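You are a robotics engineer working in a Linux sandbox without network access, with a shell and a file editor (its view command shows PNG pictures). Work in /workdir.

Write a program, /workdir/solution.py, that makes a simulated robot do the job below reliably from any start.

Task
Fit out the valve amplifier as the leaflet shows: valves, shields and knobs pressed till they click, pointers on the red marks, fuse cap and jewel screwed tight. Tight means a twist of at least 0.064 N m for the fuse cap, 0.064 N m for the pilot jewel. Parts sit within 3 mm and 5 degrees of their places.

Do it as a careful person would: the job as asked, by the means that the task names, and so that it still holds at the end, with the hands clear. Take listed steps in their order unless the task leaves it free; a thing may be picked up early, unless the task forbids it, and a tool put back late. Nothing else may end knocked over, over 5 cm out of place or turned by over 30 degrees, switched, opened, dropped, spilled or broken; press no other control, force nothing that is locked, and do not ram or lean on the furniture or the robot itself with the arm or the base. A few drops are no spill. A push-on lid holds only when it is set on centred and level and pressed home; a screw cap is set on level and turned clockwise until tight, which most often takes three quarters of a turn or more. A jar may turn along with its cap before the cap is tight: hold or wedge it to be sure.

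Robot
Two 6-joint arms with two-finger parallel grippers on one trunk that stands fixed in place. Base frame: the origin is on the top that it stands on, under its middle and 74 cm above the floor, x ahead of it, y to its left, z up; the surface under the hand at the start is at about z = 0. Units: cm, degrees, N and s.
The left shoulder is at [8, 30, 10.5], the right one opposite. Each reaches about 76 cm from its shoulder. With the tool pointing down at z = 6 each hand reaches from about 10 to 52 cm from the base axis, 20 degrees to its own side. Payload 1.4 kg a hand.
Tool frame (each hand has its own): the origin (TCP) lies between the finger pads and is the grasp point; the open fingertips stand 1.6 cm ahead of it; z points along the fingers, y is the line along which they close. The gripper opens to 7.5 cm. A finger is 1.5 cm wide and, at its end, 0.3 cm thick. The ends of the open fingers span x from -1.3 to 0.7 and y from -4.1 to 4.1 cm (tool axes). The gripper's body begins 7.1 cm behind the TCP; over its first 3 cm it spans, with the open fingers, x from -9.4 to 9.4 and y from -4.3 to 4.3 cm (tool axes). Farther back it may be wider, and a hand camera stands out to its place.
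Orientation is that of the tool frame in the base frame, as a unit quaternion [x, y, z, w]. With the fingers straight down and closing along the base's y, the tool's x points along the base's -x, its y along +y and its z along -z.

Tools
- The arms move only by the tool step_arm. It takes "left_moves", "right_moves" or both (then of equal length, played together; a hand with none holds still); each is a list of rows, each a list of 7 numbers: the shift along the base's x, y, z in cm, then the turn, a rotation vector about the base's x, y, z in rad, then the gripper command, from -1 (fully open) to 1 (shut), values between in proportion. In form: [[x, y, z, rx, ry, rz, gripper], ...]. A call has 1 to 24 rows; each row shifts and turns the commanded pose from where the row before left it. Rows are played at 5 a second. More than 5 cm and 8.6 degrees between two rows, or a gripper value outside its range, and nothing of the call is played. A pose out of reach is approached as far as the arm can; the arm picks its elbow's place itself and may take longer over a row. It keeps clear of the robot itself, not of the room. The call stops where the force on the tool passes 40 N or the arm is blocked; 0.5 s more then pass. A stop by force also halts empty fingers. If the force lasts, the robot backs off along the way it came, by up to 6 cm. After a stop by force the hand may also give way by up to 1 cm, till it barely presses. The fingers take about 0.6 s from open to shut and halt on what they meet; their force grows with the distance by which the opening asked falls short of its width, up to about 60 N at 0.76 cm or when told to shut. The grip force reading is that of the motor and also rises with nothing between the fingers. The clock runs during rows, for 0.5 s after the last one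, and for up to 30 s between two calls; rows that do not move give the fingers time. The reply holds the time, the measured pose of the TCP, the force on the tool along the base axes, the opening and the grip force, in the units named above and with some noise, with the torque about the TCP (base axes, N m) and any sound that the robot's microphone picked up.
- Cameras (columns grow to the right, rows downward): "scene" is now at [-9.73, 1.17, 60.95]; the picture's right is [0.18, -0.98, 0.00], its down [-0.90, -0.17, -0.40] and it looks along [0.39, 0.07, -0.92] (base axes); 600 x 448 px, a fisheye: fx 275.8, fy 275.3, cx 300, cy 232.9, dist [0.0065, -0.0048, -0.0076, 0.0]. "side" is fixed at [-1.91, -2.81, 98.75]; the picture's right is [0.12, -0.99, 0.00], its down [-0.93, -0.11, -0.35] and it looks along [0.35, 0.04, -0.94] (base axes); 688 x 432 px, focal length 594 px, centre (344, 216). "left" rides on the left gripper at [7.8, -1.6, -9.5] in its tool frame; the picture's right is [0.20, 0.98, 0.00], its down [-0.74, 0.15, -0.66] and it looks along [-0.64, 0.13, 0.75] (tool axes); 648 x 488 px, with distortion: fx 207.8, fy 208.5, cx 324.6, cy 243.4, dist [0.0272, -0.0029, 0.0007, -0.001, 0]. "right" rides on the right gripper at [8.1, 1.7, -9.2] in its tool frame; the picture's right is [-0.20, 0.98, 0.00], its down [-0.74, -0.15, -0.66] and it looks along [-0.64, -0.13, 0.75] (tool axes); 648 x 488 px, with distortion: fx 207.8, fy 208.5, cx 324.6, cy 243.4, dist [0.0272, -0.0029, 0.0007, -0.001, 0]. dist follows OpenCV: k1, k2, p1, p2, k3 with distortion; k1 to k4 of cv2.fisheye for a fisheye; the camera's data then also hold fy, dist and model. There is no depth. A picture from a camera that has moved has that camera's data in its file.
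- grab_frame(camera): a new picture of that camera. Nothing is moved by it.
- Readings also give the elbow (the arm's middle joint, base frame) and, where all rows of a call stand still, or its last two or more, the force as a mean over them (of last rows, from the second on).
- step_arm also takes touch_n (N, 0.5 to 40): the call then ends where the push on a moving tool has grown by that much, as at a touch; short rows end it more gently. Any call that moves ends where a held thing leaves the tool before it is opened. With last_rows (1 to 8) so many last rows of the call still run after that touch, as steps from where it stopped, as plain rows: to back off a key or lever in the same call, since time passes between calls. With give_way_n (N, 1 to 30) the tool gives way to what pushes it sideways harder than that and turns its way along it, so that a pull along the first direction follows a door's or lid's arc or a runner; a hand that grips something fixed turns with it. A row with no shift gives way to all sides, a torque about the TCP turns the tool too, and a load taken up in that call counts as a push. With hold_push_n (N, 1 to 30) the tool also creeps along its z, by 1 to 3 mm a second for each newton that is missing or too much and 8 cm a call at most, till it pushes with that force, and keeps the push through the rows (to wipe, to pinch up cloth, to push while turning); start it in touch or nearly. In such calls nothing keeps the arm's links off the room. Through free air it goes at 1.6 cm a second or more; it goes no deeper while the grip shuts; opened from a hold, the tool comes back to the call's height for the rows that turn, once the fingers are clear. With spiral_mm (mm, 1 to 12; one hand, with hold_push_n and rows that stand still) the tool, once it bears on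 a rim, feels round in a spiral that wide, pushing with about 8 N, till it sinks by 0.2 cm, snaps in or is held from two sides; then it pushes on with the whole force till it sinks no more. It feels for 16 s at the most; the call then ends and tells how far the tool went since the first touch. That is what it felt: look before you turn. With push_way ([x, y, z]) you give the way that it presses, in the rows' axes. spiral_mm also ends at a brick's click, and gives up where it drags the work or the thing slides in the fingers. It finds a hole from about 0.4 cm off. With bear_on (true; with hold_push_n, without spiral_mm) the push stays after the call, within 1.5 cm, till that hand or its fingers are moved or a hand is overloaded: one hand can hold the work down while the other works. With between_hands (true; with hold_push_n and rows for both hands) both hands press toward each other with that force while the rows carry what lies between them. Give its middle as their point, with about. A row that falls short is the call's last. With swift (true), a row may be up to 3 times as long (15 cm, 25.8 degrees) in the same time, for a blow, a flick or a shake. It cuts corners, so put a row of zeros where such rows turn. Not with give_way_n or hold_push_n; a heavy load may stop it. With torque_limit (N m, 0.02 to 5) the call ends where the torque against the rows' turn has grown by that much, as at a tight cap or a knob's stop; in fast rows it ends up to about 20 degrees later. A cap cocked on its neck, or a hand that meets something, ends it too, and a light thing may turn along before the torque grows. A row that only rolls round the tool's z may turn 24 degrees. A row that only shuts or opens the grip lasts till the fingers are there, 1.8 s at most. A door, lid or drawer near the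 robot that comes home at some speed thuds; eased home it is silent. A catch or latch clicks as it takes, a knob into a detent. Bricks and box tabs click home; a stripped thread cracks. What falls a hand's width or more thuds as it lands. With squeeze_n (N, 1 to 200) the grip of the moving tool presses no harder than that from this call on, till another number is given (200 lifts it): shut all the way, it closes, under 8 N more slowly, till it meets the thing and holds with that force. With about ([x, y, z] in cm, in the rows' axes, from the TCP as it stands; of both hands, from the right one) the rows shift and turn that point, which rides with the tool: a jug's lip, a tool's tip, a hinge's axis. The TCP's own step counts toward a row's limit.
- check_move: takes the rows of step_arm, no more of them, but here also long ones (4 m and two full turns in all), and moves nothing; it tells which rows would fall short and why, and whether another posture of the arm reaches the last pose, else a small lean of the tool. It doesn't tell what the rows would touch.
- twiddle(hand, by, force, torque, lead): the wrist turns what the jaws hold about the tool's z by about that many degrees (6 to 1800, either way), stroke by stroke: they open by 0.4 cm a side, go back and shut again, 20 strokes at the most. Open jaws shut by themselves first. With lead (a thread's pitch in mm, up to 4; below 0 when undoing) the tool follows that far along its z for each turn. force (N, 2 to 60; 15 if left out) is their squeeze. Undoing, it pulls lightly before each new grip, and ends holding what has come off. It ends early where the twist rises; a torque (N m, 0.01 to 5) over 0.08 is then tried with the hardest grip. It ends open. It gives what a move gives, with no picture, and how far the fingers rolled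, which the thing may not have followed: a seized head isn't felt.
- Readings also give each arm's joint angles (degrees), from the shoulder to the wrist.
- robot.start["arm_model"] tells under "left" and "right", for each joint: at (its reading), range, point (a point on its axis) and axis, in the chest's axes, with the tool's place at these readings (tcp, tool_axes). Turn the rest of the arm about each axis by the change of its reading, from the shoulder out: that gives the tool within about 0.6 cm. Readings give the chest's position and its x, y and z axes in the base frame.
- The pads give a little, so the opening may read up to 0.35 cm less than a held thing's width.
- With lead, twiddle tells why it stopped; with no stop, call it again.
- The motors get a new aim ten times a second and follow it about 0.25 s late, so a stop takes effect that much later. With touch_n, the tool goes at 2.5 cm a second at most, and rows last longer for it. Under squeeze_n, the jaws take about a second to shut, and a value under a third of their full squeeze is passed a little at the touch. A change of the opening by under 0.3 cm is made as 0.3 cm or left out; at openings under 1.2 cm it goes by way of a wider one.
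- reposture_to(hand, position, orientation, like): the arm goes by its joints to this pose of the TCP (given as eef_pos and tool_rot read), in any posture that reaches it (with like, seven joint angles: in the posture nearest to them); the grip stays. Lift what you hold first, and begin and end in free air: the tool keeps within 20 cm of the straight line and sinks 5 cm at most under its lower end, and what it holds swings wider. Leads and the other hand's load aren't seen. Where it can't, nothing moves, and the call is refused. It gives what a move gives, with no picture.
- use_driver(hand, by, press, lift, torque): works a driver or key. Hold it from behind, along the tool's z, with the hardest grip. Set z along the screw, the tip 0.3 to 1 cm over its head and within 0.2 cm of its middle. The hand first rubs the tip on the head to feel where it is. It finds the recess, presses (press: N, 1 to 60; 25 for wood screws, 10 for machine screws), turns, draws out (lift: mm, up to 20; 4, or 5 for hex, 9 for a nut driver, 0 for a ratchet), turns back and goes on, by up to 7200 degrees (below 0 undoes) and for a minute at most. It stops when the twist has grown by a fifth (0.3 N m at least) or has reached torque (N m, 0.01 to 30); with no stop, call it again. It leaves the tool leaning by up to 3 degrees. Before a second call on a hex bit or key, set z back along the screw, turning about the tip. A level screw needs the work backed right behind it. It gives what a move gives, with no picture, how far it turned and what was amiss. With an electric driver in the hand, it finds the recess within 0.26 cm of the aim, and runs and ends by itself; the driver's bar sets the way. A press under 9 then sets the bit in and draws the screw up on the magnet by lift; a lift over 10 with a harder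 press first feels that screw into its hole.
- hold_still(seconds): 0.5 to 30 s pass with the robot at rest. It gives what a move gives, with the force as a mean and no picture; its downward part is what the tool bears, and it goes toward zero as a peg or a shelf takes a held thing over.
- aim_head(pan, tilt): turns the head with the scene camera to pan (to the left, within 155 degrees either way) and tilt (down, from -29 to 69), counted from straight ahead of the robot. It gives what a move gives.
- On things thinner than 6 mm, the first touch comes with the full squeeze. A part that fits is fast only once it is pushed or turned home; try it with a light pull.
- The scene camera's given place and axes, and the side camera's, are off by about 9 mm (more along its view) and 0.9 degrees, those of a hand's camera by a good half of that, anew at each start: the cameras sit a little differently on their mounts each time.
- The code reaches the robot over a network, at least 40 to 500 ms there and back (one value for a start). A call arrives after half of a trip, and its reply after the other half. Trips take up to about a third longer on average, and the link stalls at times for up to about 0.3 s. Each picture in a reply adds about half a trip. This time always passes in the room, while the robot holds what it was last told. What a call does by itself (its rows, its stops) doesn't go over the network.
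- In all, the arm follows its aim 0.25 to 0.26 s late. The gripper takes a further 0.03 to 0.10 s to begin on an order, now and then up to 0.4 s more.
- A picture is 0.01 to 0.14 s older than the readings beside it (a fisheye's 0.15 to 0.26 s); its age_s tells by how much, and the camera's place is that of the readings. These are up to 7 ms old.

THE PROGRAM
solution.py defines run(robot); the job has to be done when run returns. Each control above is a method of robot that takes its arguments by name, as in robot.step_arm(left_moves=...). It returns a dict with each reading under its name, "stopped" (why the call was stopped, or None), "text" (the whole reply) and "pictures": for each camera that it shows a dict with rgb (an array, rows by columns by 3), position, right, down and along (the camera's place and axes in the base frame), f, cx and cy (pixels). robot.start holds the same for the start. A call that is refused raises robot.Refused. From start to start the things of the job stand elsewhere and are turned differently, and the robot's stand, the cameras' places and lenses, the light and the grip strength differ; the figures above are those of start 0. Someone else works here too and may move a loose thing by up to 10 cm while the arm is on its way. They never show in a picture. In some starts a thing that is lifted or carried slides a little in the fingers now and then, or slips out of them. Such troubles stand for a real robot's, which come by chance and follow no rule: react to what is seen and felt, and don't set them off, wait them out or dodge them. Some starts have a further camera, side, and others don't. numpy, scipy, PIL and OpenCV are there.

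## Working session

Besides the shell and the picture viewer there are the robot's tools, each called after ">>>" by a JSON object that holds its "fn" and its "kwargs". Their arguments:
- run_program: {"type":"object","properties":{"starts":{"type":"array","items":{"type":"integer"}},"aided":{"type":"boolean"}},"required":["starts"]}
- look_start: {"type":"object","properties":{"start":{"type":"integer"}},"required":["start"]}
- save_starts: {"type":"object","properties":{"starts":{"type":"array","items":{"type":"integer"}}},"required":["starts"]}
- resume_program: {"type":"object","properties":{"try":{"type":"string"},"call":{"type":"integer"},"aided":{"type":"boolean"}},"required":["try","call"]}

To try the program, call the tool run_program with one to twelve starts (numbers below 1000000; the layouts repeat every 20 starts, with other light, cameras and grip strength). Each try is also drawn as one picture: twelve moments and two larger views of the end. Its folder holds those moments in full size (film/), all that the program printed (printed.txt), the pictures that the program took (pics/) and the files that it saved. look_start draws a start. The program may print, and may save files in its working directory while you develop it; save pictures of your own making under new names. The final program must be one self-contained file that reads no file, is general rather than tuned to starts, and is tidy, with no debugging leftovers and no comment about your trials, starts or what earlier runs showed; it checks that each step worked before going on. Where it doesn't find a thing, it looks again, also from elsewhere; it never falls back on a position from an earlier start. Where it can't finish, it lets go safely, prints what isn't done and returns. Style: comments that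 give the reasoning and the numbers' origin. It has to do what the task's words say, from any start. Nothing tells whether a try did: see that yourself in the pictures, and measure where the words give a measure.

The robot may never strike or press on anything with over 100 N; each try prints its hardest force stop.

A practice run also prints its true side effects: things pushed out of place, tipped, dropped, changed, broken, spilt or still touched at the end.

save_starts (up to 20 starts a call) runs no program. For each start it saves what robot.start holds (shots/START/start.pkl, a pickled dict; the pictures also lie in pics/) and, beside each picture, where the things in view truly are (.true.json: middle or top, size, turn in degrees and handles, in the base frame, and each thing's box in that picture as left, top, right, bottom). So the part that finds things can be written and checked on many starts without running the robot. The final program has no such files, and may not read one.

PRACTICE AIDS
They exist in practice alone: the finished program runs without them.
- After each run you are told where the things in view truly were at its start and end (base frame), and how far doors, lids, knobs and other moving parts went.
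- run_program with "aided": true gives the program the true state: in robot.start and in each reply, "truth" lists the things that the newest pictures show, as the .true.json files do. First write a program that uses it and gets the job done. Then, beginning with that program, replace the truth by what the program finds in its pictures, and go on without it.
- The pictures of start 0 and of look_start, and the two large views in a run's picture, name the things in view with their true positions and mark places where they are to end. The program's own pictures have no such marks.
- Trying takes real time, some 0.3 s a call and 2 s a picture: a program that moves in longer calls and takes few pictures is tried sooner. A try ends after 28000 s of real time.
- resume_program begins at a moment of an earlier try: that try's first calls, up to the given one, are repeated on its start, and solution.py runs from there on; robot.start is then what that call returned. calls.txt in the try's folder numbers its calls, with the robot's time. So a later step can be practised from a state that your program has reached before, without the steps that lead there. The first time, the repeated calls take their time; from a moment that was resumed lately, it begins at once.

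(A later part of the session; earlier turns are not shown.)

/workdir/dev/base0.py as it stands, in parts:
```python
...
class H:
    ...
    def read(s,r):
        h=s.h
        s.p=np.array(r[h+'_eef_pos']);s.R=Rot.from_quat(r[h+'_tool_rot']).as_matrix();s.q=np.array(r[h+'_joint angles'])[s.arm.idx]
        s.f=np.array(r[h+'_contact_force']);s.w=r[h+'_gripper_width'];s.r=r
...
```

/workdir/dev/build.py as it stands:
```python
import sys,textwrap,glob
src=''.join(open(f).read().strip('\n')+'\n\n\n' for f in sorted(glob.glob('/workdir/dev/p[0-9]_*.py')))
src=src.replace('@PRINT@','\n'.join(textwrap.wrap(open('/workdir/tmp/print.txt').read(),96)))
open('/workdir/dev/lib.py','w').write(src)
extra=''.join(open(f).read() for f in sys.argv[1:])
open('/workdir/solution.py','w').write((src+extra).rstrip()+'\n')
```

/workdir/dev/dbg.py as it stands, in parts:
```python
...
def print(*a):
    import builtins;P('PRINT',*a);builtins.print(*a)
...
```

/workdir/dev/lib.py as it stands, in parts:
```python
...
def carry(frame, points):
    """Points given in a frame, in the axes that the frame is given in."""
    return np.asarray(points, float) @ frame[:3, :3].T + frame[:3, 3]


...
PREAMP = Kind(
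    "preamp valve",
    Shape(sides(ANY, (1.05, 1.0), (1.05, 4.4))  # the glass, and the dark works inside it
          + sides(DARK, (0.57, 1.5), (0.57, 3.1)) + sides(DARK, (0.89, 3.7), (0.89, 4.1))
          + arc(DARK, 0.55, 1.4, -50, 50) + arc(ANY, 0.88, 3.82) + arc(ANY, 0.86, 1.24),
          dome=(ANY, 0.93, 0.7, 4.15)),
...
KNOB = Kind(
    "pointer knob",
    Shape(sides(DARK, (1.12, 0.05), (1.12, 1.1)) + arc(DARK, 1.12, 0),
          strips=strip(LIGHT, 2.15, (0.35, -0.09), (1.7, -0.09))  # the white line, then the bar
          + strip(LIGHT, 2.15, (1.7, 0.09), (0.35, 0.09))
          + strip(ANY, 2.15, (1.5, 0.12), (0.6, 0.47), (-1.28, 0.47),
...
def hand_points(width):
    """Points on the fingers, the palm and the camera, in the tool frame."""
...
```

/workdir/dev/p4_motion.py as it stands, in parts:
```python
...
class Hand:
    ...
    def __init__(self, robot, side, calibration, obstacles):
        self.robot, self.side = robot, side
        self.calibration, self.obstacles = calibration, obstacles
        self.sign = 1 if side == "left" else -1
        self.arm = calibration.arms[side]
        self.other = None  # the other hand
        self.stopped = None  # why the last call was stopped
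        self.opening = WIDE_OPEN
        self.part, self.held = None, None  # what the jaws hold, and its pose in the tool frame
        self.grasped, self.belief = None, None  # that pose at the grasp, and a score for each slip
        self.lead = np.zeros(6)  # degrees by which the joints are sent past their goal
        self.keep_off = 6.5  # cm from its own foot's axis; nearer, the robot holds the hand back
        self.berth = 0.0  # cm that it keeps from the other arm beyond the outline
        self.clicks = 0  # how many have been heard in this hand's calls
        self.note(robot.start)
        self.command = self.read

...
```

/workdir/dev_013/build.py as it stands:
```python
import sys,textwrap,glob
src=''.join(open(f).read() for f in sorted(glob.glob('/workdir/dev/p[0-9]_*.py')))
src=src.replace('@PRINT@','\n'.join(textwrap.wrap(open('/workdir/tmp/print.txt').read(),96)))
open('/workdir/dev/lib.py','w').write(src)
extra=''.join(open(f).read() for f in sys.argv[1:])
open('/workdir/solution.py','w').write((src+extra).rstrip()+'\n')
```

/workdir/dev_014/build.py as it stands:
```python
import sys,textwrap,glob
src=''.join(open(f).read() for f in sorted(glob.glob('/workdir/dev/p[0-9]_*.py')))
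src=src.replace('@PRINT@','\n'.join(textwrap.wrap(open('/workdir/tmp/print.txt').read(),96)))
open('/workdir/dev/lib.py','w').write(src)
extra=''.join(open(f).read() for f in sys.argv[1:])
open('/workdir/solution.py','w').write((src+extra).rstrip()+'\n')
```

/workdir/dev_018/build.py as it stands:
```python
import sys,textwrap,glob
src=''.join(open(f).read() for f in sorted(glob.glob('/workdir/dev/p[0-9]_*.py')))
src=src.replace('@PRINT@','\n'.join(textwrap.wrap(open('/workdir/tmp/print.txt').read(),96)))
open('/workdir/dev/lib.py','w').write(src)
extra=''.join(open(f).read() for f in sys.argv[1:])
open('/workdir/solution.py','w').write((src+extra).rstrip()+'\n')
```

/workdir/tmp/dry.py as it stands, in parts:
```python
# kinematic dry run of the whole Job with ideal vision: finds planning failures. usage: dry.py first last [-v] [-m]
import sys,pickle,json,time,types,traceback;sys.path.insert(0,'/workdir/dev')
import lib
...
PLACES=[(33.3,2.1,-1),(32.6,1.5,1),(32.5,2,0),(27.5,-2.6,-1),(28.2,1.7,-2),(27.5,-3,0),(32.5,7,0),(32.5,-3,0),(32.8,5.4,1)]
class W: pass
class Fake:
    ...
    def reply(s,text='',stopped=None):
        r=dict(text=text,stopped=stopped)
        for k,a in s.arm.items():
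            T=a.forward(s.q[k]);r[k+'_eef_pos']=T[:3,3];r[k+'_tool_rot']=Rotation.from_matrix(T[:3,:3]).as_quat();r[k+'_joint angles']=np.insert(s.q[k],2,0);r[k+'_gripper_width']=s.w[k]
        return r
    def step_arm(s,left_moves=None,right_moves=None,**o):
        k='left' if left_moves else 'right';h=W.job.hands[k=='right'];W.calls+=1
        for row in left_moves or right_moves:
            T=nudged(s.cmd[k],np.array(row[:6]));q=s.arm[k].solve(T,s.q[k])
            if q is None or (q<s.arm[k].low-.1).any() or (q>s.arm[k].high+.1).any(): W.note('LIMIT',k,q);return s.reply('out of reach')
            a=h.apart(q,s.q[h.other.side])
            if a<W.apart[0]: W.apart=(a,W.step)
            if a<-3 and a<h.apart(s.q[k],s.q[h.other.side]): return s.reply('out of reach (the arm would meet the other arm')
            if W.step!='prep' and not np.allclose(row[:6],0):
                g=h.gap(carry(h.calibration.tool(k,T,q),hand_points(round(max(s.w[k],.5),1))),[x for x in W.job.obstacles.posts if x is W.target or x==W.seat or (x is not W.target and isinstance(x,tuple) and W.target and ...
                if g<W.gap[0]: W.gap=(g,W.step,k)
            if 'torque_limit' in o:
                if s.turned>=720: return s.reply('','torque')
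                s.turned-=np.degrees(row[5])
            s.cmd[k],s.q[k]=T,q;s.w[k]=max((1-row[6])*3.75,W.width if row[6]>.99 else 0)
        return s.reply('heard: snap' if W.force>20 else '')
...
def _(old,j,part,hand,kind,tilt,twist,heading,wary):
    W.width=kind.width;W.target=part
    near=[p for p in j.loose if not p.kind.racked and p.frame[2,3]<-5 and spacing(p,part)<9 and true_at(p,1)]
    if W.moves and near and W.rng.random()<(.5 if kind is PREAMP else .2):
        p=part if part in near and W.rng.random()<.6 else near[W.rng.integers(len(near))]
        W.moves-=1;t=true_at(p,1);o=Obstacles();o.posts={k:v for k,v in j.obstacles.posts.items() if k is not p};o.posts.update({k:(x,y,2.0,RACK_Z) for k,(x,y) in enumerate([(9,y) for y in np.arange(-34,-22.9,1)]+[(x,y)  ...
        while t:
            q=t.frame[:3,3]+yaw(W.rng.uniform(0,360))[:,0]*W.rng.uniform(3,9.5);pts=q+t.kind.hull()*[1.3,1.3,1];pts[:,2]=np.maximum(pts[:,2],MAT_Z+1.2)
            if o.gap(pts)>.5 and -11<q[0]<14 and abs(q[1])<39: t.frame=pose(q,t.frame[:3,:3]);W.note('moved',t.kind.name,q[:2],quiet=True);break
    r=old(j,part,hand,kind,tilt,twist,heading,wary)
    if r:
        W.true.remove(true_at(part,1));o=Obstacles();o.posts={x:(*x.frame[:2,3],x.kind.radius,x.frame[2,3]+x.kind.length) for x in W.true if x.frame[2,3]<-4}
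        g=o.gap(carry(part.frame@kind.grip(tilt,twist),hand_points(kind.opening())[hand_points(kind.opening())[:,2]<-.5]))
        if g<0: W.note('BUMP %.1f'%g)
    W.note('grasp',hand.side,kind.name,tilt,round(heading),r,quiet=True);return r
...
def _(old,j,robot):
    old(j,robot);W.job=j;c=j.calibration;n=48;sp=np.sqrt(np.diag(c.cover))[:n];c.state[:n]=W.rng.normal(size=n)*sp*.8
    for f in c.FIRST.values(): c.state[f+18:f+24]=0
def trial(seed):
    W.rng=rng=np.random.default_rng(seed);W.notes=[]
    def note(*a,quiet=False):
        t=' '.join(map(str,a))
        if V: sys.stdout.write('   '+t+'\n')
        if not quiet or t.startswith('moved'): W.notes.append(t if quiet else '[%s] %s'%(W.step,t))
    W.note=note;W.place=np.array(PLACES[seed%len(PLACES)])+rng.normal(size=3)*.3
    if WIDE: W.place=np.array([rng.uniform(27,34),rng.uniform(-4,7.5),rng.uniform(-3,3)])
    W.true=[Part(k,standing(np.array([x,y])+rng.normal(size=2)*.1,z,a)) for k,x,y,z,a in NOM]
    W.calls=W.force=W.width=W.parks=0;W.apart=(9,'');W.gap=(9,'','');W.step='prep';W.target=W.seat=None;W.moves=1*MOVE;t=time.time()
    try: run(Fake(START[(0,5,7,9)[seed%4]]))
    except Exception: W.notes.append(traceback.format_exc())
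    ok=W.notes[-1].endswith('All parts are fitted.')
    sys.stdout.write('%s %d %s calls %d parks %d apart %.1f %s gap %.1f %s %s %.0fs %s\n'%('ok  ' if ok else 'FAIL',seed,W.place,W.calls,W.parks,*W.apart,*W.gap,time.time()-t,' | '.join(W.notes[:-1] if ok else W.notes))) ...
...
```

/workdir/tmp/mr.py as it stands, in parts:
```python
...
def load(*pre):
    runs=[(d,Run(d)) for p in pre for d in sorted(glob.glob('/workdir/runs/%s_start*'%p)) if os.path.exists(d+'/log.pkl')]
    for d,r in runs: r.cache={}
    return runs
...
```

```bash
cd /workdir/tmp
python3 - <<'E'
s=open('dry.py').read()
s=s.replace("            if W.step!='prep' and not np.allclose(row[:6],0):",
"""            def own(T):
                P=hand_points(round(max(s.w[k],.5),1));P=P[(P[:,0]<5)|(P[:,1]*h.sign<1)];p=carry(T,P)-s.arm[k].foot*[1,1,0];p[:,2]=np.maximum(p[:,2]-10.5,0);return np.linalg.norm(p,axis=1).min()
            if own(T)<6.6 and own(T)<own(s.cmd[k])-1e-3: return s.reply("out of reach (body")
            if W.step!='prep' and not np.allclose(row[:6],0):""")
s=s.replace("    old(j,robot);W.job=j;","    old(j,robot);W.job=j\n    for h in j.hands: h.keep_off=float(os.environ.get('KEEP',h.keep_off))\n    ")
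s=s.replace("import sys,pickle","import os,sys,pickle")
s=s.replace("W.place=np.array(PLACES[seed%len(PLACES)])","W.place=np.array(PLACES[3+seed%3 if '-n' in sys.argv else seed%len(PLACES)])")
open('dry.py','w').write(s)
E
cd /workdir; python3 dev/build.py; cd tmp; export OMP_NUM_THREADS=1
(KEEP=6.5 python3 dry.py 0 12 -m -n > k65.txt 2>&1 &) ; KEEP=7.2 python3 dry.py 0 12 -m -n > k72.txt 2>&1; sleep 20; cut -c1-420 k65.txt; echo; cut -c1-420 k72.txt
```

```text
ok   0 [27.5 -2.6 -0.8] calls 374 parks 2 apart 1.8 rectifier valve5.8 gap -1.6 preamp valve5.8 right 36s moved valve shield [  4.3 -30.1]
ok   1 [28.3  1.9 -1.9] calls 371 parks 2 apart 1.4 power valve0.0 gap -1.6 preamp valve5.8 right 36s moved valve shield [  4.6 -18.8]
ok   2 [27.6 -3.2 -0.1] calls 363 parks 1 apart 1.7 pointer knob5.8 gap -1.6 preamp valve0.0 right 32s moved valve shield [ -1.2 -30. ]
ok   3 [28.1 -3.4 -0.9] calls 377 parks 2 apart 2.4 pointer knob0.0 gap -1.6 preamp valve0.0 right 36s moved valve shield [ -1.  -25.7] | [pointer knob0.0] Trying again: the right arm was stopped: out of reach (body. | [pointer knob0.0] Trying again: the right arm was stopped: out of reach (body.
ok   4 [28.   1.6 -1.5] calls 371 parks 2 apart 2.0 preamp valve5.8 gap -1.6 preamp valve-5.8 right 35s moved valve shield [ -1.6 -35.9]
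ok   5 [27.3 -3.4 -0.1] calls 366 parks 1 apart 1.5 preamp valve5.8 gap -1.6 preamp valve5.8 right 32s moved valve shield [ -1.6 -19.6]
ok   6 [27.8 -2.1 -1.8] calls 374 parks 2 apart 1.8 fuse cap12.2 gap 0.2 pilot jewel-12.2 left 37s moved pilot jewel [-1.6 19.1]
ok   7 [28.2  1.8 -2.1] calls 370 parks 2 apart 2.4 power valve-5.8 gap -1.6 preamp valve5.8 right 33s moved valve shield [  1.8 -18.4]
ok   8 [27.  -3.4 -0.4] calls 365 parks 1 apart 1.6 fuse cap12.2 gap -1.6 preamp valve5.8 right 31s moved valve shield [ -0.8 -24.2]
ok   9 [27.3 -2.5 -1.5] calls 370 parks 2 apart 2.0 power valve-5.8 gap -1.6 preamp valve0.0 right 34s moved valve shield [ -1.6 -25.5]
ok   10 [27.9  1.5 -2.2] calls 374 parks 2 apart 1.6 pointer knob-5.8 gap 0.2 pilot jewel-12.2 left 38s moved pilot jewel [-9.1 19.9] | [valve shield0.0] Trying again: the right arm was stopped: out of reach (body.
ok   11 [27.5 -2.6  0.4] calls 363 parks 1 apart 1.1 power valve-5.8 gap -1.6 preamp valve5.8 right 32s moved valve shield [ -1.3 -30.5]

ok   0 [27.5 -2.6 -0.8] calls 376 parks 2 apart 1.7 preamp valve5.8 gap -1.6 preamp valve5.8 right 38s moved valve shield [  4.3 -30.1]
ok   1 [28.3  1.9 -1.9] calls 371 parks 2 apart 1.4 power valve0.0 gap -1.6 preamp valve5.8 right 38s moved valve shield [  4.6 -18.8]
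ok   2 [27.6 -3.2 -0.1] calls 374 parks 2 apart 1.7 pointer knob0.0 gap -1.6 preamp valve0.0 right 36s moved valve shield [ -1.2 -30. ]
ok   3 [28.1 -3.4 -0.9] calls 371 parks 2 apart 2.0 preamp valve5.8 gap -1.6 preamp valve0.0 right 36s moved valve shield [ -1.  -25.7]
ok   4 [28.   1.6 -1.5] calls 371 parks 2 apart 2.0 preamp valve5.8 gap -1.6 preamp valve-5.8 right 36s moved valve shield [ -1.6 -35.9]
ok   5 [27.3 -3.4 -0.1] calls 366 parks 1 apart 1.5 preamp valve5.8 gap -1.6 preamp valve5.8 right 34s moved valve shield [ -1.6 -19.6]
ok   6 [27.8 -2.1 -1.8] calls 374 parks 2 apart 1.8 fuse cap12.2 gap 0.2 pilot jewel-12.2 left 38s moved pilot jewel [-1.6 19.1]
ok   7 [28.2  1.8 -2.1] calls 371 parks 2 apart 2.4 power valve-5.8 gap -1.6 preamp valve5.8 right 35s moved valve shield [  1.8 -18.4]
ok   8 [27.  -3.4 -0.4] calls 375 parks 2 apart 1.6 fuse cap12.2 gap -1.6 preamp valve5.8 right 34s moved valve shield [ -0.8 -24.2]
ok   9 [27.3 -2.5 -1.5] calls 372 parks 2 apart 2.0 power valve-5.8 gap -1.6 preamp valve0.0 right 37s moved valve shield [ -1.6 -25.5]
ok   10 [27.9  1.5 -2.2] calls 372 parks 2 apart 1.6 pointer knob-5.8 gap 0.2 pilot jewel-12.2 left 35s moved pilot jewel [-9.1 19.9]
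ok   11 [27.5 -2.6  0.4] calls 373 parks 2 apart 1.1 power valve-5.8 gap -1.6 preamp valve5.8 right 33s moved valve shield [ -1.3 -30.5]
```

```bash
cd /workdir; grep -n "passed its limit" runs/01[348]*/out.txt runs/02[13]*/out.txt -B3 | cut -c1-200 | grep -v "^--" | head -120; sed -n '/^class Kind/,/^class Part/p' dev/p3_parts.py
```

```text
runs/013_start4/out.txt-267- 1164    measure 657 marks [28, 39] score [0.78 0.44 0.   0.   0.  ] at [-5.86  6.12  3.02] moved [ 0.06 -0.01  0.01] tilt 0.6 yaw 0.1 | err [-0.06  0.02  0.04] tilt 0 yaw 
runs/013_start4/out.txt-268- 1172     settle x3 [-0.07  0.11 -0.14] lead [ 0.34 -0.04  0.18 -0.32  0.23  0.39]
runs/013_start4/out.txt-269- 1172    measure 662 marks [20, 38] score [0.78 0.4  0.   0.   0.  ] at [-5.18  5.75  1.37] moved [ 0.01 -0.   -0.  ] tilt 0.4 yaw -0.0 | err [-0.08  0.05 -0.01] tilt 1 yaw
runs/013_start4/out.txt:270: 1176    ! 663 step_arm ['stopped in row 7 (right hand): the force on the tool passed its limit at 40 N (the readings are from after the stop); the commanded pose is now th
runs/013_start4/out.txt:271: 1176 PRINT Setback: the right arm was stopped: stopped in row 7 (right hand): the force on the tool passed its limit at 40 N (the readings are from after the stop); the co
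runs/014_start23/out.txt-38-  204     press 14 [4.5  0.2  0.28] [ 1.  -0.4 12.8] 3.18 0
runs/014_start23/out.txt-39-  205     press 17 [4.38 0.2  0.11] [ 1.2 -1.8 16.5] 3.18 0
runs/014_start23/out.txt-40-  206     press 20 [ 4.3   0.22 -0.04] [ 1.6 -1.3 17.8] 3.18 0
runs/014_start23/out.txt:41:  207    ! 109 step_arm ['heard: snap', 'stopped in row 2 (left hand): the force on the tool passed its limit at 40 N (the readings are from after the stop); the commanded 
runs/014_start30/out.txt-104-  410     press 8 [-0.43  5.7   0.55] [0.2 1.5 9.3] 1.98 0
runs/014_start30/out.txt-105-  411     press 11 [-0.44  5.63  0.37] [-0.4  0.2 11.8] 1.98 0
runs/014_start30/out.txt-106-  412     press 14 [-0.51  5.53  0.2 ] [-0.3 -0.4 15.3] 1.98 0
runs/014_start30/out.txt:107:  413    ! 236 step_arm ['heard: snap', 'stopped in row 2 (right hand): the force on the tool passed its limit at 40 N (the readings are from after the stop); the commande
runs/014_start31/out.txt-57-  267     press 14 [ 4.77 -5.82  0.36] [ 2.2 -2.  13.8] 3.2 0
runs/014_start31/out.txt-58-  268     press 17 [ 4.73 -5.76  0.26] [ 0.2  0.7 16.7] 3.2 0
runs/014_start31/out.txt-59-  269     press 20 [ 4.75 -5.6   0.1 ] [ 2.  -1.6 19.6] 3.2 0
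runs/014_start31/out.txt:60:  270    ! 141 step_arm ['heard: snap', 'stopped in row 2 (left hand): the force on the tool passed its limit at 40 N (the readings are from after the stop); the commanded 
runs/018_start32/out.txt-52-  229     press 14 [ 4.71 -5.67  0.35] [ 2.4 -2.2 13.8] 3.21 0
runs/018_start32/out.txt-53-  230     press 17 [ 4.63 -5.64  0.2 ] [ 3.1 -0.3 16.2] 3.21 0
runs/018_start32/out.txt-54-  231     press 20 [ 4.65 -5.48  0.08] [ 0.9 -1.4 19. ] 3.21 0
runs/018_start32/out.txt:55:  232    ! 131 step_arm ['heard: snap', 'stopped in row 2 (left hand): the force on the tool passed its limit at 40 N (the readings are from after the stop); the commanded 
runs/018_start35/out.txt-33-  185     press 11 [4.69 0.13 0.37] [-1.5  1.4 10.9] 3.18 0
runs/018_start35/out.txt-34-  186     press 14 [4.72 0.24 0.23] [-1.1  1.8 14.3] 3.18 0
runs/018_start35/out.txt-35-  187     press 17 [4.63 0.22 0.13] [ 0.8  0.  18.5] 3.18 0
runs/018_start35/out.txt:36:  188    ! 98 step_arm ['heard: snap', 'stopped in row 2 (left hand): the force on the tool passed its limit at 40 N (the readings are from after the stop); the commanded p
runs/018_start41/out.txt-38-  196     press 14 [4.53 0.17 0.09] [ 1.5 -1.3 16.9] 3.18 0
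runs/018_start41/out.txt-39-  197     press 17 [ 4.41  0.24 -0.07] [ 2.   0.  19.7] 3.18 0
runs/018_start41/out.txt-40-  198     press 20 [ 4.26  0.39 -0.33] [ 0.4 -0.9 22.2] 3.18 0
runs/018_start41/out.txt:41:  199    ! 107 step_arm ['heard: snap', 'stopped in row 1 (left hand): the force on the tool passed its limit at 40 N (the readings are from after the stop); the commanded 
runs/018_start43/out.txt-17-  128     press 14 [4.68 5.84 0.37] [ 0.4  0.8 10.9] 3.19 0
runs/018_start43/out.txt-18-  129     press 17 [4.63 5.86 0.26] [ 1.7 -0.6 16. ] 3.19 0
runs/018_start43/out.txt-19-  130     press 20 [4.61 5.93 0.13] [ 0.3 -0.5 17.1] 3.19 0
runs/018_start43/out.txt:20:  132    ! 67 step_arm ['heard: snap', 'stopped in row 2 (left hand): the force on the tool passed its limit at 40 N (the readings are from after the stop); the commanded p
runs/021_start46/out.txt-40-  190     press 14 [4.75 0.25 0.34] [ 1.5 -1.4 11.9] 3.2 0
runs/021_start46/out.txt-41-  192     press 17 [4.72 0.2  0.24] [ 2.2 -2.1 15.4] 3.2 0
runs/021_start46/out.txt-42-  192     press 20 [4.62 0.34 0.12] [-1.2  2.  16. ] 3.2 0
runs/021_start46/out.txt:43:  194    ! 112 step_arm ['heard: snap', 'stopped in row 2 (left hand): the force on the tool passed its limit at 40 N (the readings are from after the stop); the commanded 
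runs/023_start48/out.txt-107-  430     press 8 [-0.41 -5.98  0.51] [1.2 1.4 9.5] 1.96 0
runs/023_start48/out.txt-108-  431     press 11 [-0.45 -6.02  0.36] [ 0.5  1.  11.8] 1.96 0
runs/023_start48/out.txt-109-  432     press 14 [-0.46 -6.1   0.25] [ 1.1  0.8 14.5] 1.96 0
runs/023_start48/out.txt:110:  433    ! 229 step_arm ['heard: snap', 'stopped in row 2 (right hand): the force on the tool passed its limit at 40 N (the readings are from after the stop); the commande
runs/023_start68/out.txt-312- 1302    sight 667 marks [0] score 0.75 at [ -5.45 -33.72  -5.48] moved [-0.01 -0.07 -0.01] tilt 0.0 yaw 5.8 | err [ 0.05 -0.1  -0.06] tilt 0 yaw 6.0
runs/023_start68/out.txt-313- 1305     settle x1 [-0.06 -0.06 -0.17] lead [ 0.08  0.45  0.6  -0.68  0.39  0.4 ]
runs/023_start68/out.txt-314- 1305    sight 669 marks [0] score 0.72 at [ -5.38 -33.74  -5.5 ] moved [ 0.06 -0.02 -0.02] tilt 0.0 yaw 6.4 | err [ 0.12 -0.11 -0.08] tilt 0 yaw 6.0
runs/023_start68/out.txt:315: 1308    ! 671 step_arm ['stopped in row 1 (right hand): the force on the tool passed its limit at 40 N (the readings are from after the stop); the commanded pose is now t
runs/023_start71/out.txt-55-  274     press 14 [ 4.62 -5.57  0.37] [-2.2  2.9  9.3] 3.19 0
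runs/023_start71/out.txt-56-  275     press 17 [ 4.57 -5.52  0.27] [ 2.4 -1.2 17. ] 3.19 0
runs/023_start71/out.txt-57-  276     press 20 [ 4.51 -5.4   0.12] [-0.9  1.8 17.3] 3.19 0
runs/023_start71/out.txt:58:  278    ! 139 step_arm ['heard: snap', 'stopped in row 2 (left hand): the force on the tool passed its limit at 40 N (the readings are from after the stop); the commanded 
class Kind:
    """A kind of part. Heights count from its foot, or for the foot itself from the panel."""

    name: str
    shape: Shape
    radius: float
    length: float
    width: float    # the jaws' opening when they hold it
    squeeze: float  # N: hard where the pads have to pass on a push, light on the thin fuse
    tips: float     # how high the fingertips end on it: clear of the rack and of the seat
    ahead: float    # how far ahead of the TCP the pads take it
    rim: float      # the foot's height where it first meets its seat,
    entered: float  # below which it has gone in,
    home: float     # and where it ends
    racked: bool = False       # it can't stand by itself, and waits in a rack
    ground: float = MAT_Z      # its foot's height where it waits
    hole: tuple = ()           # the edge of its hole in the rack, where its own edges are too few
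    twists: tuple = ()         # the headings, from its own, at which it can be taken; any if none
    becomes: object = None     # the kind that it is once it has been set down
    least_score: float = 0.42  # of a find; a plain outline fits stray edges better and needs more

    def __post_init__(self):
        shape, self.becomes = self.shape, self.becomes or self
        self.at_rest = Shape([*shape.rings, *self.hole], shape.dome, shape.strips, shape.lie)

    def grip(self, tilt, twist=0):
        """The tool's pose on the part; the hand heads `twist` degrees off the part's x."""
        axes = pointing(tilt, twist)
        over_tips = -axes[2, 2] * (1.6 - self.ahead) + 0.6 * abs(axes[2, 0])  # to the lower corner
        return pose(UP * (self.tips + over_tips) - axes[:, 2] * self.ahead, axes)

    def foot(self):
        """The frame that it is set down by, in the one that it is found by."""
        return self.shape.lie if self is FALLEN else np.eye(4)

    def opening(self):
        """Of the jaws round it: 8 mm to spare on each side, less where there is little room."""
        return round(self.width + (0.9 if self is KNOB else 1.2 if self.twists else 1.7), 1)

    def hull(self):
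        ring = [self.radius * yaw(angle)[:, 0] for angle in range(0, 360, 60)]
        return np.vstack([ring + UP * z for z in np.linspace(0, self.length, 4)])


RECTIFIER = Kind(
    "rectifier valve", octal_shape(3.5, 7.8), radius=1.65, length=7.8, width=3.0, squeeze=45,
    tips=3.75, ahead=0, rim=1.2, entered=1.18, home=0.08, racked=True, ground=-4.82)
POWER = Kind(
    "power valve", octal_shape(3.0, 9.2), radius=1.65, length=9.2, width=3.0, squeeze=45,
    tips=3.6, ahead=0, rim=1.2, entered=1.18, home=0.08, racked=True, ground=-4.82)
PREAMP = Kind(
    "preamp valve",
    Shape(sides(ANY, (1.05, 1.0), (1.05, 4.4))  # the glass, and the dark works inside it
          + sides(DARK, (0.57, 1.5), (0.57, 3.1)) + sides(DARK, (0.89, 3.7), (0.89, 4.1))
          + arc(DARK, 0.55, 1.4, -50, 50) + arc(ANY, 0.88, 3.82) + arc(ANY, 0.86, 1.24),
          dome=(ANY, 0.93, 0.7, 4.15)),
    radius=1.05, length=5.3, width=2.0, squeeze=45,
    tips=2.2, ahead=0.2, rim=0.8, entered=0.9, home=0.13, racked=True)
SHIELD = Kind(
    "valve shield",
    Shape(sides(ANY, (1.51, 0.1), (1.51, 5.6)) + arc(ANY, 1.5, 0) + arc(ANY, 1.4, 5.84, 105, 255)
          + arc(ANY, 1.42, 5.85) + arc(DARK, 0.48, 5.85, 0, 320)),  # its top has a small hole
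    radius=1.5, length=5.85, width=2.9, squeeze=45,
    tips=2.8, ahead=0, rim=5.3, entered=1.0, home=0, least_score=0.5)
FUSE = Kind(
    "fuse",
    Shape(sides(ANY, (0.3, 0.1), (0.3, 2.5)) + sides(DARK, (0.3, 2.5), (0.3, 3.1))
          + arc(ANY, 0.28, 0) + arc(ANY, 0.28, 3.19, 105, 255) + arc(ANY, 0.28, 3.19)),
    radius=0.3, length=3.2, width=0.55, squeeze=15,
    tips=2.15, ahead=1.1, rim=1.7, entered=0.5, home=0, racked=True,
    hole=arc(DARK, 0.42, 1.72, -110, 110))
CAP = Kind(
    "fuse cap",
    Shape(sides(DARK, (1.04, 0.05), (1.04, 2.5)) + arc(DARK, 1.03, 0)
          + arc(DARK, 0.95, 2.68, 105, 255) + arc(ANY, 0.9, 2.68)),
    radius=1.05, length=2.7, width=2.0, squeeze=20,
    tips=1.1, ahead=0.8, rim=3.2, entered=1.4, home=0.93)
JEWEL = Kind(
    "pilot jewel",
    Shape(arc(DARK, 1.02, 1.16, -85, 85) + arc(ANY, 1.03, -0.04)
          + sides(ANY, (1.05, 0.1), (1.05, 1.1)), dome=(DARK, 0.81, 0.83, 1.12)),
    radius=1.05, length=1.9, width=2.0, squeeze=20,
    tips=0.35, ahead=1.1, rim=1.4, entered=0.72, home=0.33)
# A knob is held by its bar, whose flat sides turn the pointer into line with the jaws.
KNOB = Kind(
    "pointer knob",
    Shape(sides(DARK, (1.12, 0.05), (1.12, 1.1)) + arc(DARK, 1.12, 0),
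          strips=strip(LIGHT, 2.15, (0.35, -0.09), (1.7, -0.09))  # the white line, then the bar
          + strip(LIGHT, 2.15, (1.7, 0.09), (0.35, 0.09))
          + strip(ANY, 2.15, (1.5, 0.12), (0.6, 0.47), (-1.28, 0.47),
                  (-1.28, -0.47), (0.6, -0.47), (1.5, -0.12))),
    radius=1.15, length=2.2, width=0.9, squeeze=55,
    tips=1.4, ahead=1.2, rim=1.33, entered=1.15, home=0.28, twists=(0,), least_score=0.5)

# Grips that serve only to set a part down better. The jaws can hold a knob's skirt up to 33 degrees
# off its bar before they touch that. A fallen shield is stood up by a grip along its axis; where
# there is no room for that, it is first moved as it lies, held by its side or by its ends.
LYING = pose([-SHIELD.length / 2, 0, SHIELD.radius], turn([0, np.pi / 2, 0]))
SKIRT = dataclasses.replace(KNOB, width=2.2, squeeze=30, tips=0.35, twists=(-28, 28), becomes=KNOB)
FALLEN = dataclasses.replace(
    SHIELD, radius=3, length=3, tips=0.4, ahead=0.8, twists=(0, 180), becomes=SHIELD,
    shape=Shape(sides(ANY, (1.51, 0.1), (1.51, 5.6)) + 2 * arc(ANY, 1.5, 0)
                + arc(ANY, 1.47, 5.83, 0, 345), lie=LYING))
BY_SIDE = dataclasses.replace(FALLEN, tips=0.7, becomes=FALLEN)
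BY_ENDS = dataclasses.replace(BY_SIDE, width=5.75, twists=(-90, 90))
# A fallen shield's ends: the small hole in its top, and the dark mouth with its lit rim.
CLOSED_END = Shape(arc(DARK, 0.48, 5.85, 0, 330), lie=LYING)
OPEN_END = Shape(arc(DARK, 1.3, 5.85, 40, 320) + arc(LIGHT, 1.53, 5.85, 95, 265), lie=LYING)

# From the head: the light panel, the transformers' feet on it, and the foot of the dark front.
CHASSIS = Shape([], strips=(
    strip(LIGHT, 0, (2, 16), (-8.5, 16), (-8.5, -16), (2, -16), pitch=1)
    + strip(LIGHT, 0, (8.5, -8.5), (8.5, 8.5), pitch=1)
    + strip(DARK, 0, (2.3, 14.8), (2.3, 9.2), pitch=1)
    + strip(DARK, 0, (2.3, -9.2), (2.3, -14.8), pitch=1)
    + strip(DARK, MAT_Z, (-8.5, 16), (-8.5, -16), pitch=1.5)))


@dataclasses.dataclass(eq=False)
class Part:
```

```bash
cd /workdir/tmp; python3 - <<'E'
s=open('dry.py').read()
s=s.replace("    if W.moves and near and W.rng.random()<(.5 if kind is PREAMP else .2):","    if W.moves and near and W.rng.random()<((kind is KNOB)*.6 if '-k' in sys.argv else .5 if kind is PREAMP else .2):")
s=s.replace("    old(j,robot);W.job=j\n","    old(j,robot);W.job=j\n")
open('dry.py','w').write(s)
E
export OMP_NUM_THREADS=1
(KEEP=6.5 python3 dry.py 100 160 -m -n -k > k65.txt 2>&1 &) ; KEEP=7.2 python3 dry.py 100 160 -m -n -k > k72.txt 2>&1; sleep 60; grep -c "^ok" k65.txt k72.txt; grep -h -E "FAIL|Trying" k65.txt | cut -c1-520; echo; grep -h -E "FAIL|Trying" k72.txt | cut -c1-520
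```

```text
Still running in the background as job /tmp/bash_jobs.1000/90d4a0bd116f (pid 3055).
```

```bash
cd /workdir/tmp; sleep 570; wc -l k65.txt k72.txt
```

```text
   41 k65.txt
   41 k72.txt
   82 total
```

```bash
cd /workdir/tmp; sleep 240; wc -l k65.txt k72.txt; grep -c "^ok" k65.txt k72.txt; grep -h -E "FAIL|Trying" k65.txt | cut -c1-600; echo; grep -h -E "FAIL|Trying" k72.txt | cut -c1-600
```

```text
   60 k65.txt
   60 k72.txt
  120 total
k65.txt:55
k72.txt:55
FAIL 104 [27.7 -2.8 -0.2] calls 482 parks 0 apart 1.8 pointer knob0.0 gap -4.2 pointer knob5.8 right 51s moved pointer knob [ -9.9 -19.7] | [pointer knob-5.8] Trying again: no pointer knob is in sight. | [pointer knob-5.8] Trying again: no pointer knob is in sight. | [pointer knob-5.8] Trying again: no pointer knob is in sight. | [pointer knob-5.8] Giving up: no pointer knob is in sight. | [pointer knob-5.8] Not done: pointer knob.
ok   109 [28.4  2.  -2. ] calls 365 parks 1 apart 1.8 pointer knob5.8 gap -4.3 pointer knob0.0 right 42s [pointer knob5.8] Trying again: the right arm was stopped: out of reach (body. | moved pointer knob [ -0.9 -33. ]
ok   111 [27.4 -2.9 -1. ] calls 365 parks 1 apart 2.4 pointer knob0.0 gap -3.9 pointer knob5.8 right 42s moved pointer knob [ -0.1 -20.8] | [pointer knob-5.8] Trying again: the right arm was stopped: out of reach (body.
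ok   113 [28.  -2.8 -0. ] calls 357 parks 0 apart 1.2 power valve0.0 gap -4.0 pointer knob5.8 right 47s [fuse cap12.2] Trying again: the left arm was stopped: out of reach (body. | moved pointer knob [ -0.3 -23.5]
FAIL 114 [27.2 -2.5 -1.3] calls 516 parks 1 apart 1.8 fuse cap12.2 gap -4.1 pointer knob5.8 right 70s [valve shield0.0] Trying again: the right arm was stopped: out of reach (body. | moved pointer knob [ -7.4 -17.8] | [pointer knob5.8] Trying again: the right arm was stopped: out of reach (body. | [pointer knob5.8] Trying again: the right arm was stopped: out of reach (body. | [pointer knob-5.8] Trying again: no pointer knob is in sight. | [pointer knob-5.8] Trying again: no pointer knob is in sight. | [pointer knob-5.8] Trying again: no pointer knob is in sight. | [pointer knob-5.8] Giving up
FAIL 122 [27.  -3.1  0. ] calls 419 parks 0 apart 1.5 fuse cap12.2 gap -4.0 pointer knob5.8 right 40s moved pointer knob [ -9.9 -17.1] | [pointer knob-5.8] Trying again: no pointer knob is in sight. | [pointer knob-5.8] Trying again: no pointer knob is in sight. | [pointer knob-5.8] Trying again: no pointer knob is in sight. | [pointer knob-5.8] Giving up: no pointer knob is in sight. | [pointer knob-5.8] Not done: pointer knob.
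FAIL 123 [27.2 -2.7 -0.6] calls 492 parks 1 apart 2.0 fuse12.2 gap -4.0 pointer knob5.8 right 54s moved pointer knob [ -4.1 -18.3] | [pointer knob-5.8] Trying again: no pointer knob is in sight. | [pointer knob-5.8] Trying again: no pointer knob is in sight. | [pointer knob-5.8] Trying again: no pointer knob is in sight. | [pointer knob-5.8] Giving up: no pointer knob is in sight. | [pointer knob-5.8] Not done: pointer knob.
FAIL 135 [27.6 -2.5 -1.1] calls 493 parks 1 apart 1.6 pointer knob5.8 gap -4.0 pointer knob5.8 right 50s moved pointer knob [ -1.6 -18.6] | [pointer knob-5.8] Trying again: no pointer knob is in sight. | [pointer knob-5.8] Trying again: no pointer knob is in sight. | [pointer knob-5.8] Trying again: no pointer knob is in sight. | [pointer knob-5.8] Giving up: no pointer knob is in sight. | [pointer knob-5.8] Not done: pointer knob.
ok   136 [28.2  1.2 -1.6] calls 371 parks 1 apart 1.6 pointer knob0.0 gap -3.8 pointer knob5.8 right 42s moved pointer knob [  0.1 -23.6] | [pointer knob5.8] Trying again: the right arm was stopped: out of reach (body. | [pointer knob5.8] Trying again: the right arm was stopped: out of reach (body.
ok   141 [27.2 -2.1 -1. ] calls 375 parks 2 apart 1.5 rectifier valve5.8 gap -3.8 pointer knob5.8 right 42s moved pointer knob [ -1.8 -25.9] | [pointer knob5.8] Trying again: the right arm was stopped: out of reach (body.
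ok   143 [27.2 -2.6  0. ] calls 376 parks 2 apart 1.7 pointer knob0.0 gap -4.2 pointer knob5.8 right 41s moved pointer knob [  1.2 -21.1] | [pointer knob-5.8] Trying again: the right arm was stopped: out of reach (body.
ok   146 [27.3 -3.  -0.1] calls 364 parks 1 apart 1.5 preamp valve5.8 gap 0.2 pilot jewel-12.2 left 36s [pointer knob-5.8] Trying again: the right arm was stopped: out of reach (body.
ok   151 [27.6  1.4 -2.3] calls 365 parks 1 apart 1.6 preamp valve5.8 gap -3.8 pointer knob5.8 right 39s [valve shield-5.8] Trying again: the right arm was stopped: out of reach (body. | moved pointer knob [ -0.7 -19.5]
ok   154 [28.5  1.6 -1.9] calls 385 parks 3 apart 2.3 rectifier valve5.8 gap -4.3 pointer knob-5.8 right 47s moved pointer knob [ -1.5 -31.3] | [pointer knob-5.8] Trying again: the right arm was stopped: out of reach (body.
ok   155 [27.6 -3.4 -0.1] calls 357 parks 0 apart 1.7 pointer knob5.8 gap -4.1 pointer knob5.8 right 35s moved pointer knob [ -0.1 -24.8] | [pointer knob-5.8] Trying again: the right arm was stopped: out of reach (body.

FAIL 104 [27.7 -2.8 -0.2] calls 492 parks 1 apart 1.9 pointer knob5.8 gap -4.2 pointer knob5.8 right 54s moved pointer knob [ -9.9 -19.7] | [pointer knob-5.8] Trying again: no pointer knob is in sight. | [pointer knob-5.8] Trying again: no pointer knob is in sight. | [pointer knob-5.8] Trying again: no pointer knob is in sight. | [pointer knob-5.8] Giving up: no pointer knob is in sight. | [pointer knob-5.8] Not done: pointer knob.
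FAIL 114 [27.2 -2.5 -1.3] calls 522 parks 2 apart 1.8 fuse cap12.2 gap -4.3 pointer knob5.8 right 69s moved pointer knob [ -4.6 -19. ] | [pointer knob5.8] Trying again: the right arm was stopped: out of reach (body. | [pointer knob-5.8] Trying again: no pointer knob is in sight. | [pointer knob-5.8] Trying again: no pointer knob is in sight. | [pointer knob-5.8] Trying again: no pointer knob is in sight. | [pointer knob-5.8] Giving up: no pointer knob is in sight. | [pointer knob-5.8] Not done: pointer knob.
FAIL 123 [27.2 -2.7 -0.6] calls 493 parks 1 apart 1.7 pointer knob5.8 gap -4.0 pointer knob5.8 right 53s moved pointer knob [ -4.1 -18.3] | [pointer knob-5.8] Trying again: no pointer knob is in sight. | [pointer knob-5.8] Trying again: no pointer knob is in sight. | [pointer knob-5.8] Trying again: no pointer knob is in sight. | [pointer knob-5.8] Giving up: no pointer knob is in sight. | [pointer knob-5.8] Not done: pointer knob.
FAIL 135 [27.6 -2.5 -1.1] calls 493 parks 1 apart 1.6 pointer knob0.0 gap -4.0 pointer knob5.8 right 50s moved pointer knob [ -1.6 -18.6] | [pointer knob-5.8] Trying again: no pointer knob is in sight. | [pointer knob-5.8] Trying again: no pointer knob is in sight. | [pointer knob-5.8] Trying again: no pointer knob is in sight. | [pointer knob-5.8] Giving up: no pointer knob is in sight. | [pointer knob-5.8] Not done: pointer knob.
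ok   136 [28.2  1.2 -1.6] calls 367 parks 1 apart 1.6 pointer knob0.0 gap -3.8 pointer knob5.8 right 41s moved pointer knob [  0.1 -23.6] | [pointer knob5.8] Trying again: the right arm was stopped: out of reach (body.
FAIL 141 [27.2 -2.1 -1. ] calls 502 parks 2 apart 1.5 rectifier valve5.8 gap -4.3 pointer knob5.8 right 65s moved pointer knob [ -6.3 -18.4] | [pointer knob-5.8] Trying again: no pointer knob is in sight. | [pointer knob-5.8] Trying again: no pointer knob is in sight. | [pointer knob-5.8] Trying again: no pointer knob is in sight. | [pointer knob-5.8] Giving up: no pointer knob is in sight. | [pointer knob-5.8] Not done: pointer knob.
```

```bash
cd /workdir/tmp
sed -i 's/self.keep_off = 6.5  # cm from/self.keep_off = 7.2  # cm from/' ../dev/p4_motion.py; (cd ..; python3 dev/build.py); cat plan3.py; cat > q41.py <<'E'
from rl import *
import collections
NOM={'valve shield':[(1.5,-21.5-6.2*k) for k in range(3)],'pointer knob':[(-5.6,y) for y in(-21.2,-27.5,-33.6)],'fuse cap':[(-5.7,30)],'pilot jewel':[(-5.7,23.5)],'rectifier valve':[(2,24.5)],'power valve':[(8.5,24.5),(8.5,31)],'preamp valve':[(9,-23.5-5*k) for k in range(3)],'fuse':[(2,31)]}
for d in sorted(glob.glob('/workdir/runs/01[348]_*')+glob.glob('/workdir/runs/02[13]_*')):
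    try: log=pickle.load(open(d+'/log.pkl','rb'))
    except Exception as e: continue
    seen=set();out=[]
    for l in log:
        if l['what']!='view': continue
        for name,p,a,t in l['truth']:
            if p[2]<-4.6 and min(np.linalg.norm(p[:2]-n) for n in NOM[name])>1.2:
                key=(name,round(p[0]/2),round(p[1]/2))
                if key not in seen: seen.add(key);out.append('%s %s a%d t%d n%d'%(name.split()[-1],p.round(1),a,t,l['n']))
    print(d[-12:],out)
E
python3 q41.py | grep -v "\[\]$" | cut -c1-330
```

```text
# a shield moved near the rack: can all preamps and shields still be planned?
from plan import *
rng=np.random.default_rng(int(sys.argv[1]));bad=0
for trial in range(int(sys.argv[2])):
    s=int(rng.choice([0,5,7,9,10,11]));J=make(s);parts=list(J.loose)
    def done(p,seat):
        if p.kind.racked: J.obstacles.posts[tuple(p.frame[:2,3])]=(*p.frame[:2,3],3,RACK_Z)
        J.spots+=[p.frame[:3,3]]*(not p.kind.racked);J.stand(p,standing(seat,p.kind.home,0));J.obstacles.posts[seat]=J.forget(p)
    for i in range(3): done(parts[i],STEPS[i][1])
    p=parts[rng.integers(6,9)];o=p.frame[:3,3].copy()
    while True:
        q=o+yaw(rng.uniform(0,360))[:,0]*rng.uniform(3,10);pts=q+p.kind.hull();pts[:,2]=np.maximum(pts[:,2],MAT_Z+1.2)
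        rack=max(abs(q[0]-9)-2,abs(q[1]+28.5)-7.5)-1.5
        if J.obstacles.gap(pts,[p])>.2 and rack>.1 and 2.5<q[0]<12.5 and abs(q[1])<37: break
    J.stand(p,standing(q,MAT_Z,0));r=[]
    for kind,seat in STEPS[3:9]:
        for x in sorted([x for x in J.loose if x.kind is kind],key=lambda x:abs(x.frame[1,3])):
            if pl:=J.plan(x,seat): break
        if not pl: r.append('NONE');bad+=1;break
        h,k,tilt,tw,hd=pl;tool=raised(standing(x.frame[:2,3],x.frame[2,3],hd),kind.length-kind.tips+.6)@k.grip(tilt);eye=(tool@J.calibration.seat(h.side))[:3,3]
        hid=J.obstacles.hide(np.split(kind.hull(),2)[1]+x.frame[:3,3],eye,[x]).mean();post=J.obstacles.posts.pop(x);direct=J.heading_to_set(h,k,inverse(k.grip(tilt)),seat)[1] is not None;J.obstacles.posts[x]=post
        r.append('%d/%d%s%s'%(tilt,hd,' hid%.1f'%hid if hid>.2 else '','' if direct else ' PARK'));done(x,seat)
    print(s,q[:2],*r,sep='  ',flush=True)
print('none',bad)
/013_start12 ['knob [  0.3 -24.4  -5.4] a32 t0 n620']
/013_start14 ['knob [  1.6 -28.1  -5.4] a9 t0 n732']
/013_start17 ['shield [  3.2 -31.3  -5.4] a1 t0 n275']
s/013_start2 ['shield [ -2.2 -27.5  -5.4] a0 t0 n198']
s/013_start3 ['knob [  0.1 -19.   -5.4] a32 t0 n584']
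s/013_start5 ['knob [  1.8 -34.2  -5.4] a-16 t0 n708']
s/013_start7 ['knob [  1.4 -27.8  -5.4] a10 t0 n729']
s/013_start8 ['shield [ -1.8 -29.4  -5.4] a-1 t0 n47', 'knob [  1.7 -33.8  -5.4] a-18 t0 n632']
/014_start25 ['cap [-2.9 25.2 -5.4] a3 t0 n439', 'knob [  1.8 -34.1  -5.4] a-16 t0 n669', 'knob [  1.9 -28.1  -5.4] a-29 t0 n682']
/014_start26 ['shield [ -2.  -31.7  -5.4] a0 t0 n219']
/014_start27 ['knob [  1.5 -27.6  -5.4] a10 t0 n666']
/014_start28 ['knob [  1.5 -27.8  -5.4] a-3 t0 n776']
/014_start30 ['shield [  3.9 -23.4  -6.8] a62 t90 n50']
/018_start33 ['knob [ -1.  -27.7  -5.4] a32 t0 n572']
/018_start34 ['knob [  1.7 -27.8  -5.4] a10 t0 n667']
/018_start36 ['shield [ -3.  -23.7  -5.4] a-1 t0 n158']
/018_start37 ['jewel [-3.6 31.6 -5.4] a17 t0 n477']
/021_start45 ['knob [  1.4 -34.   -5.4] a-16 t0 n583', 'knob [  2.  -21.6  -5.4] a1 t0 n639']
/023_start48 ['knob [  1.7 -21.5  -5.4] a12 t0 n593']
/023_start68 ['shield [  6.6 -18.7  -5.4] a-2 t0 n210', 'knob [  1.5 -27.8  -5.4] a-3 t0 n586']
```

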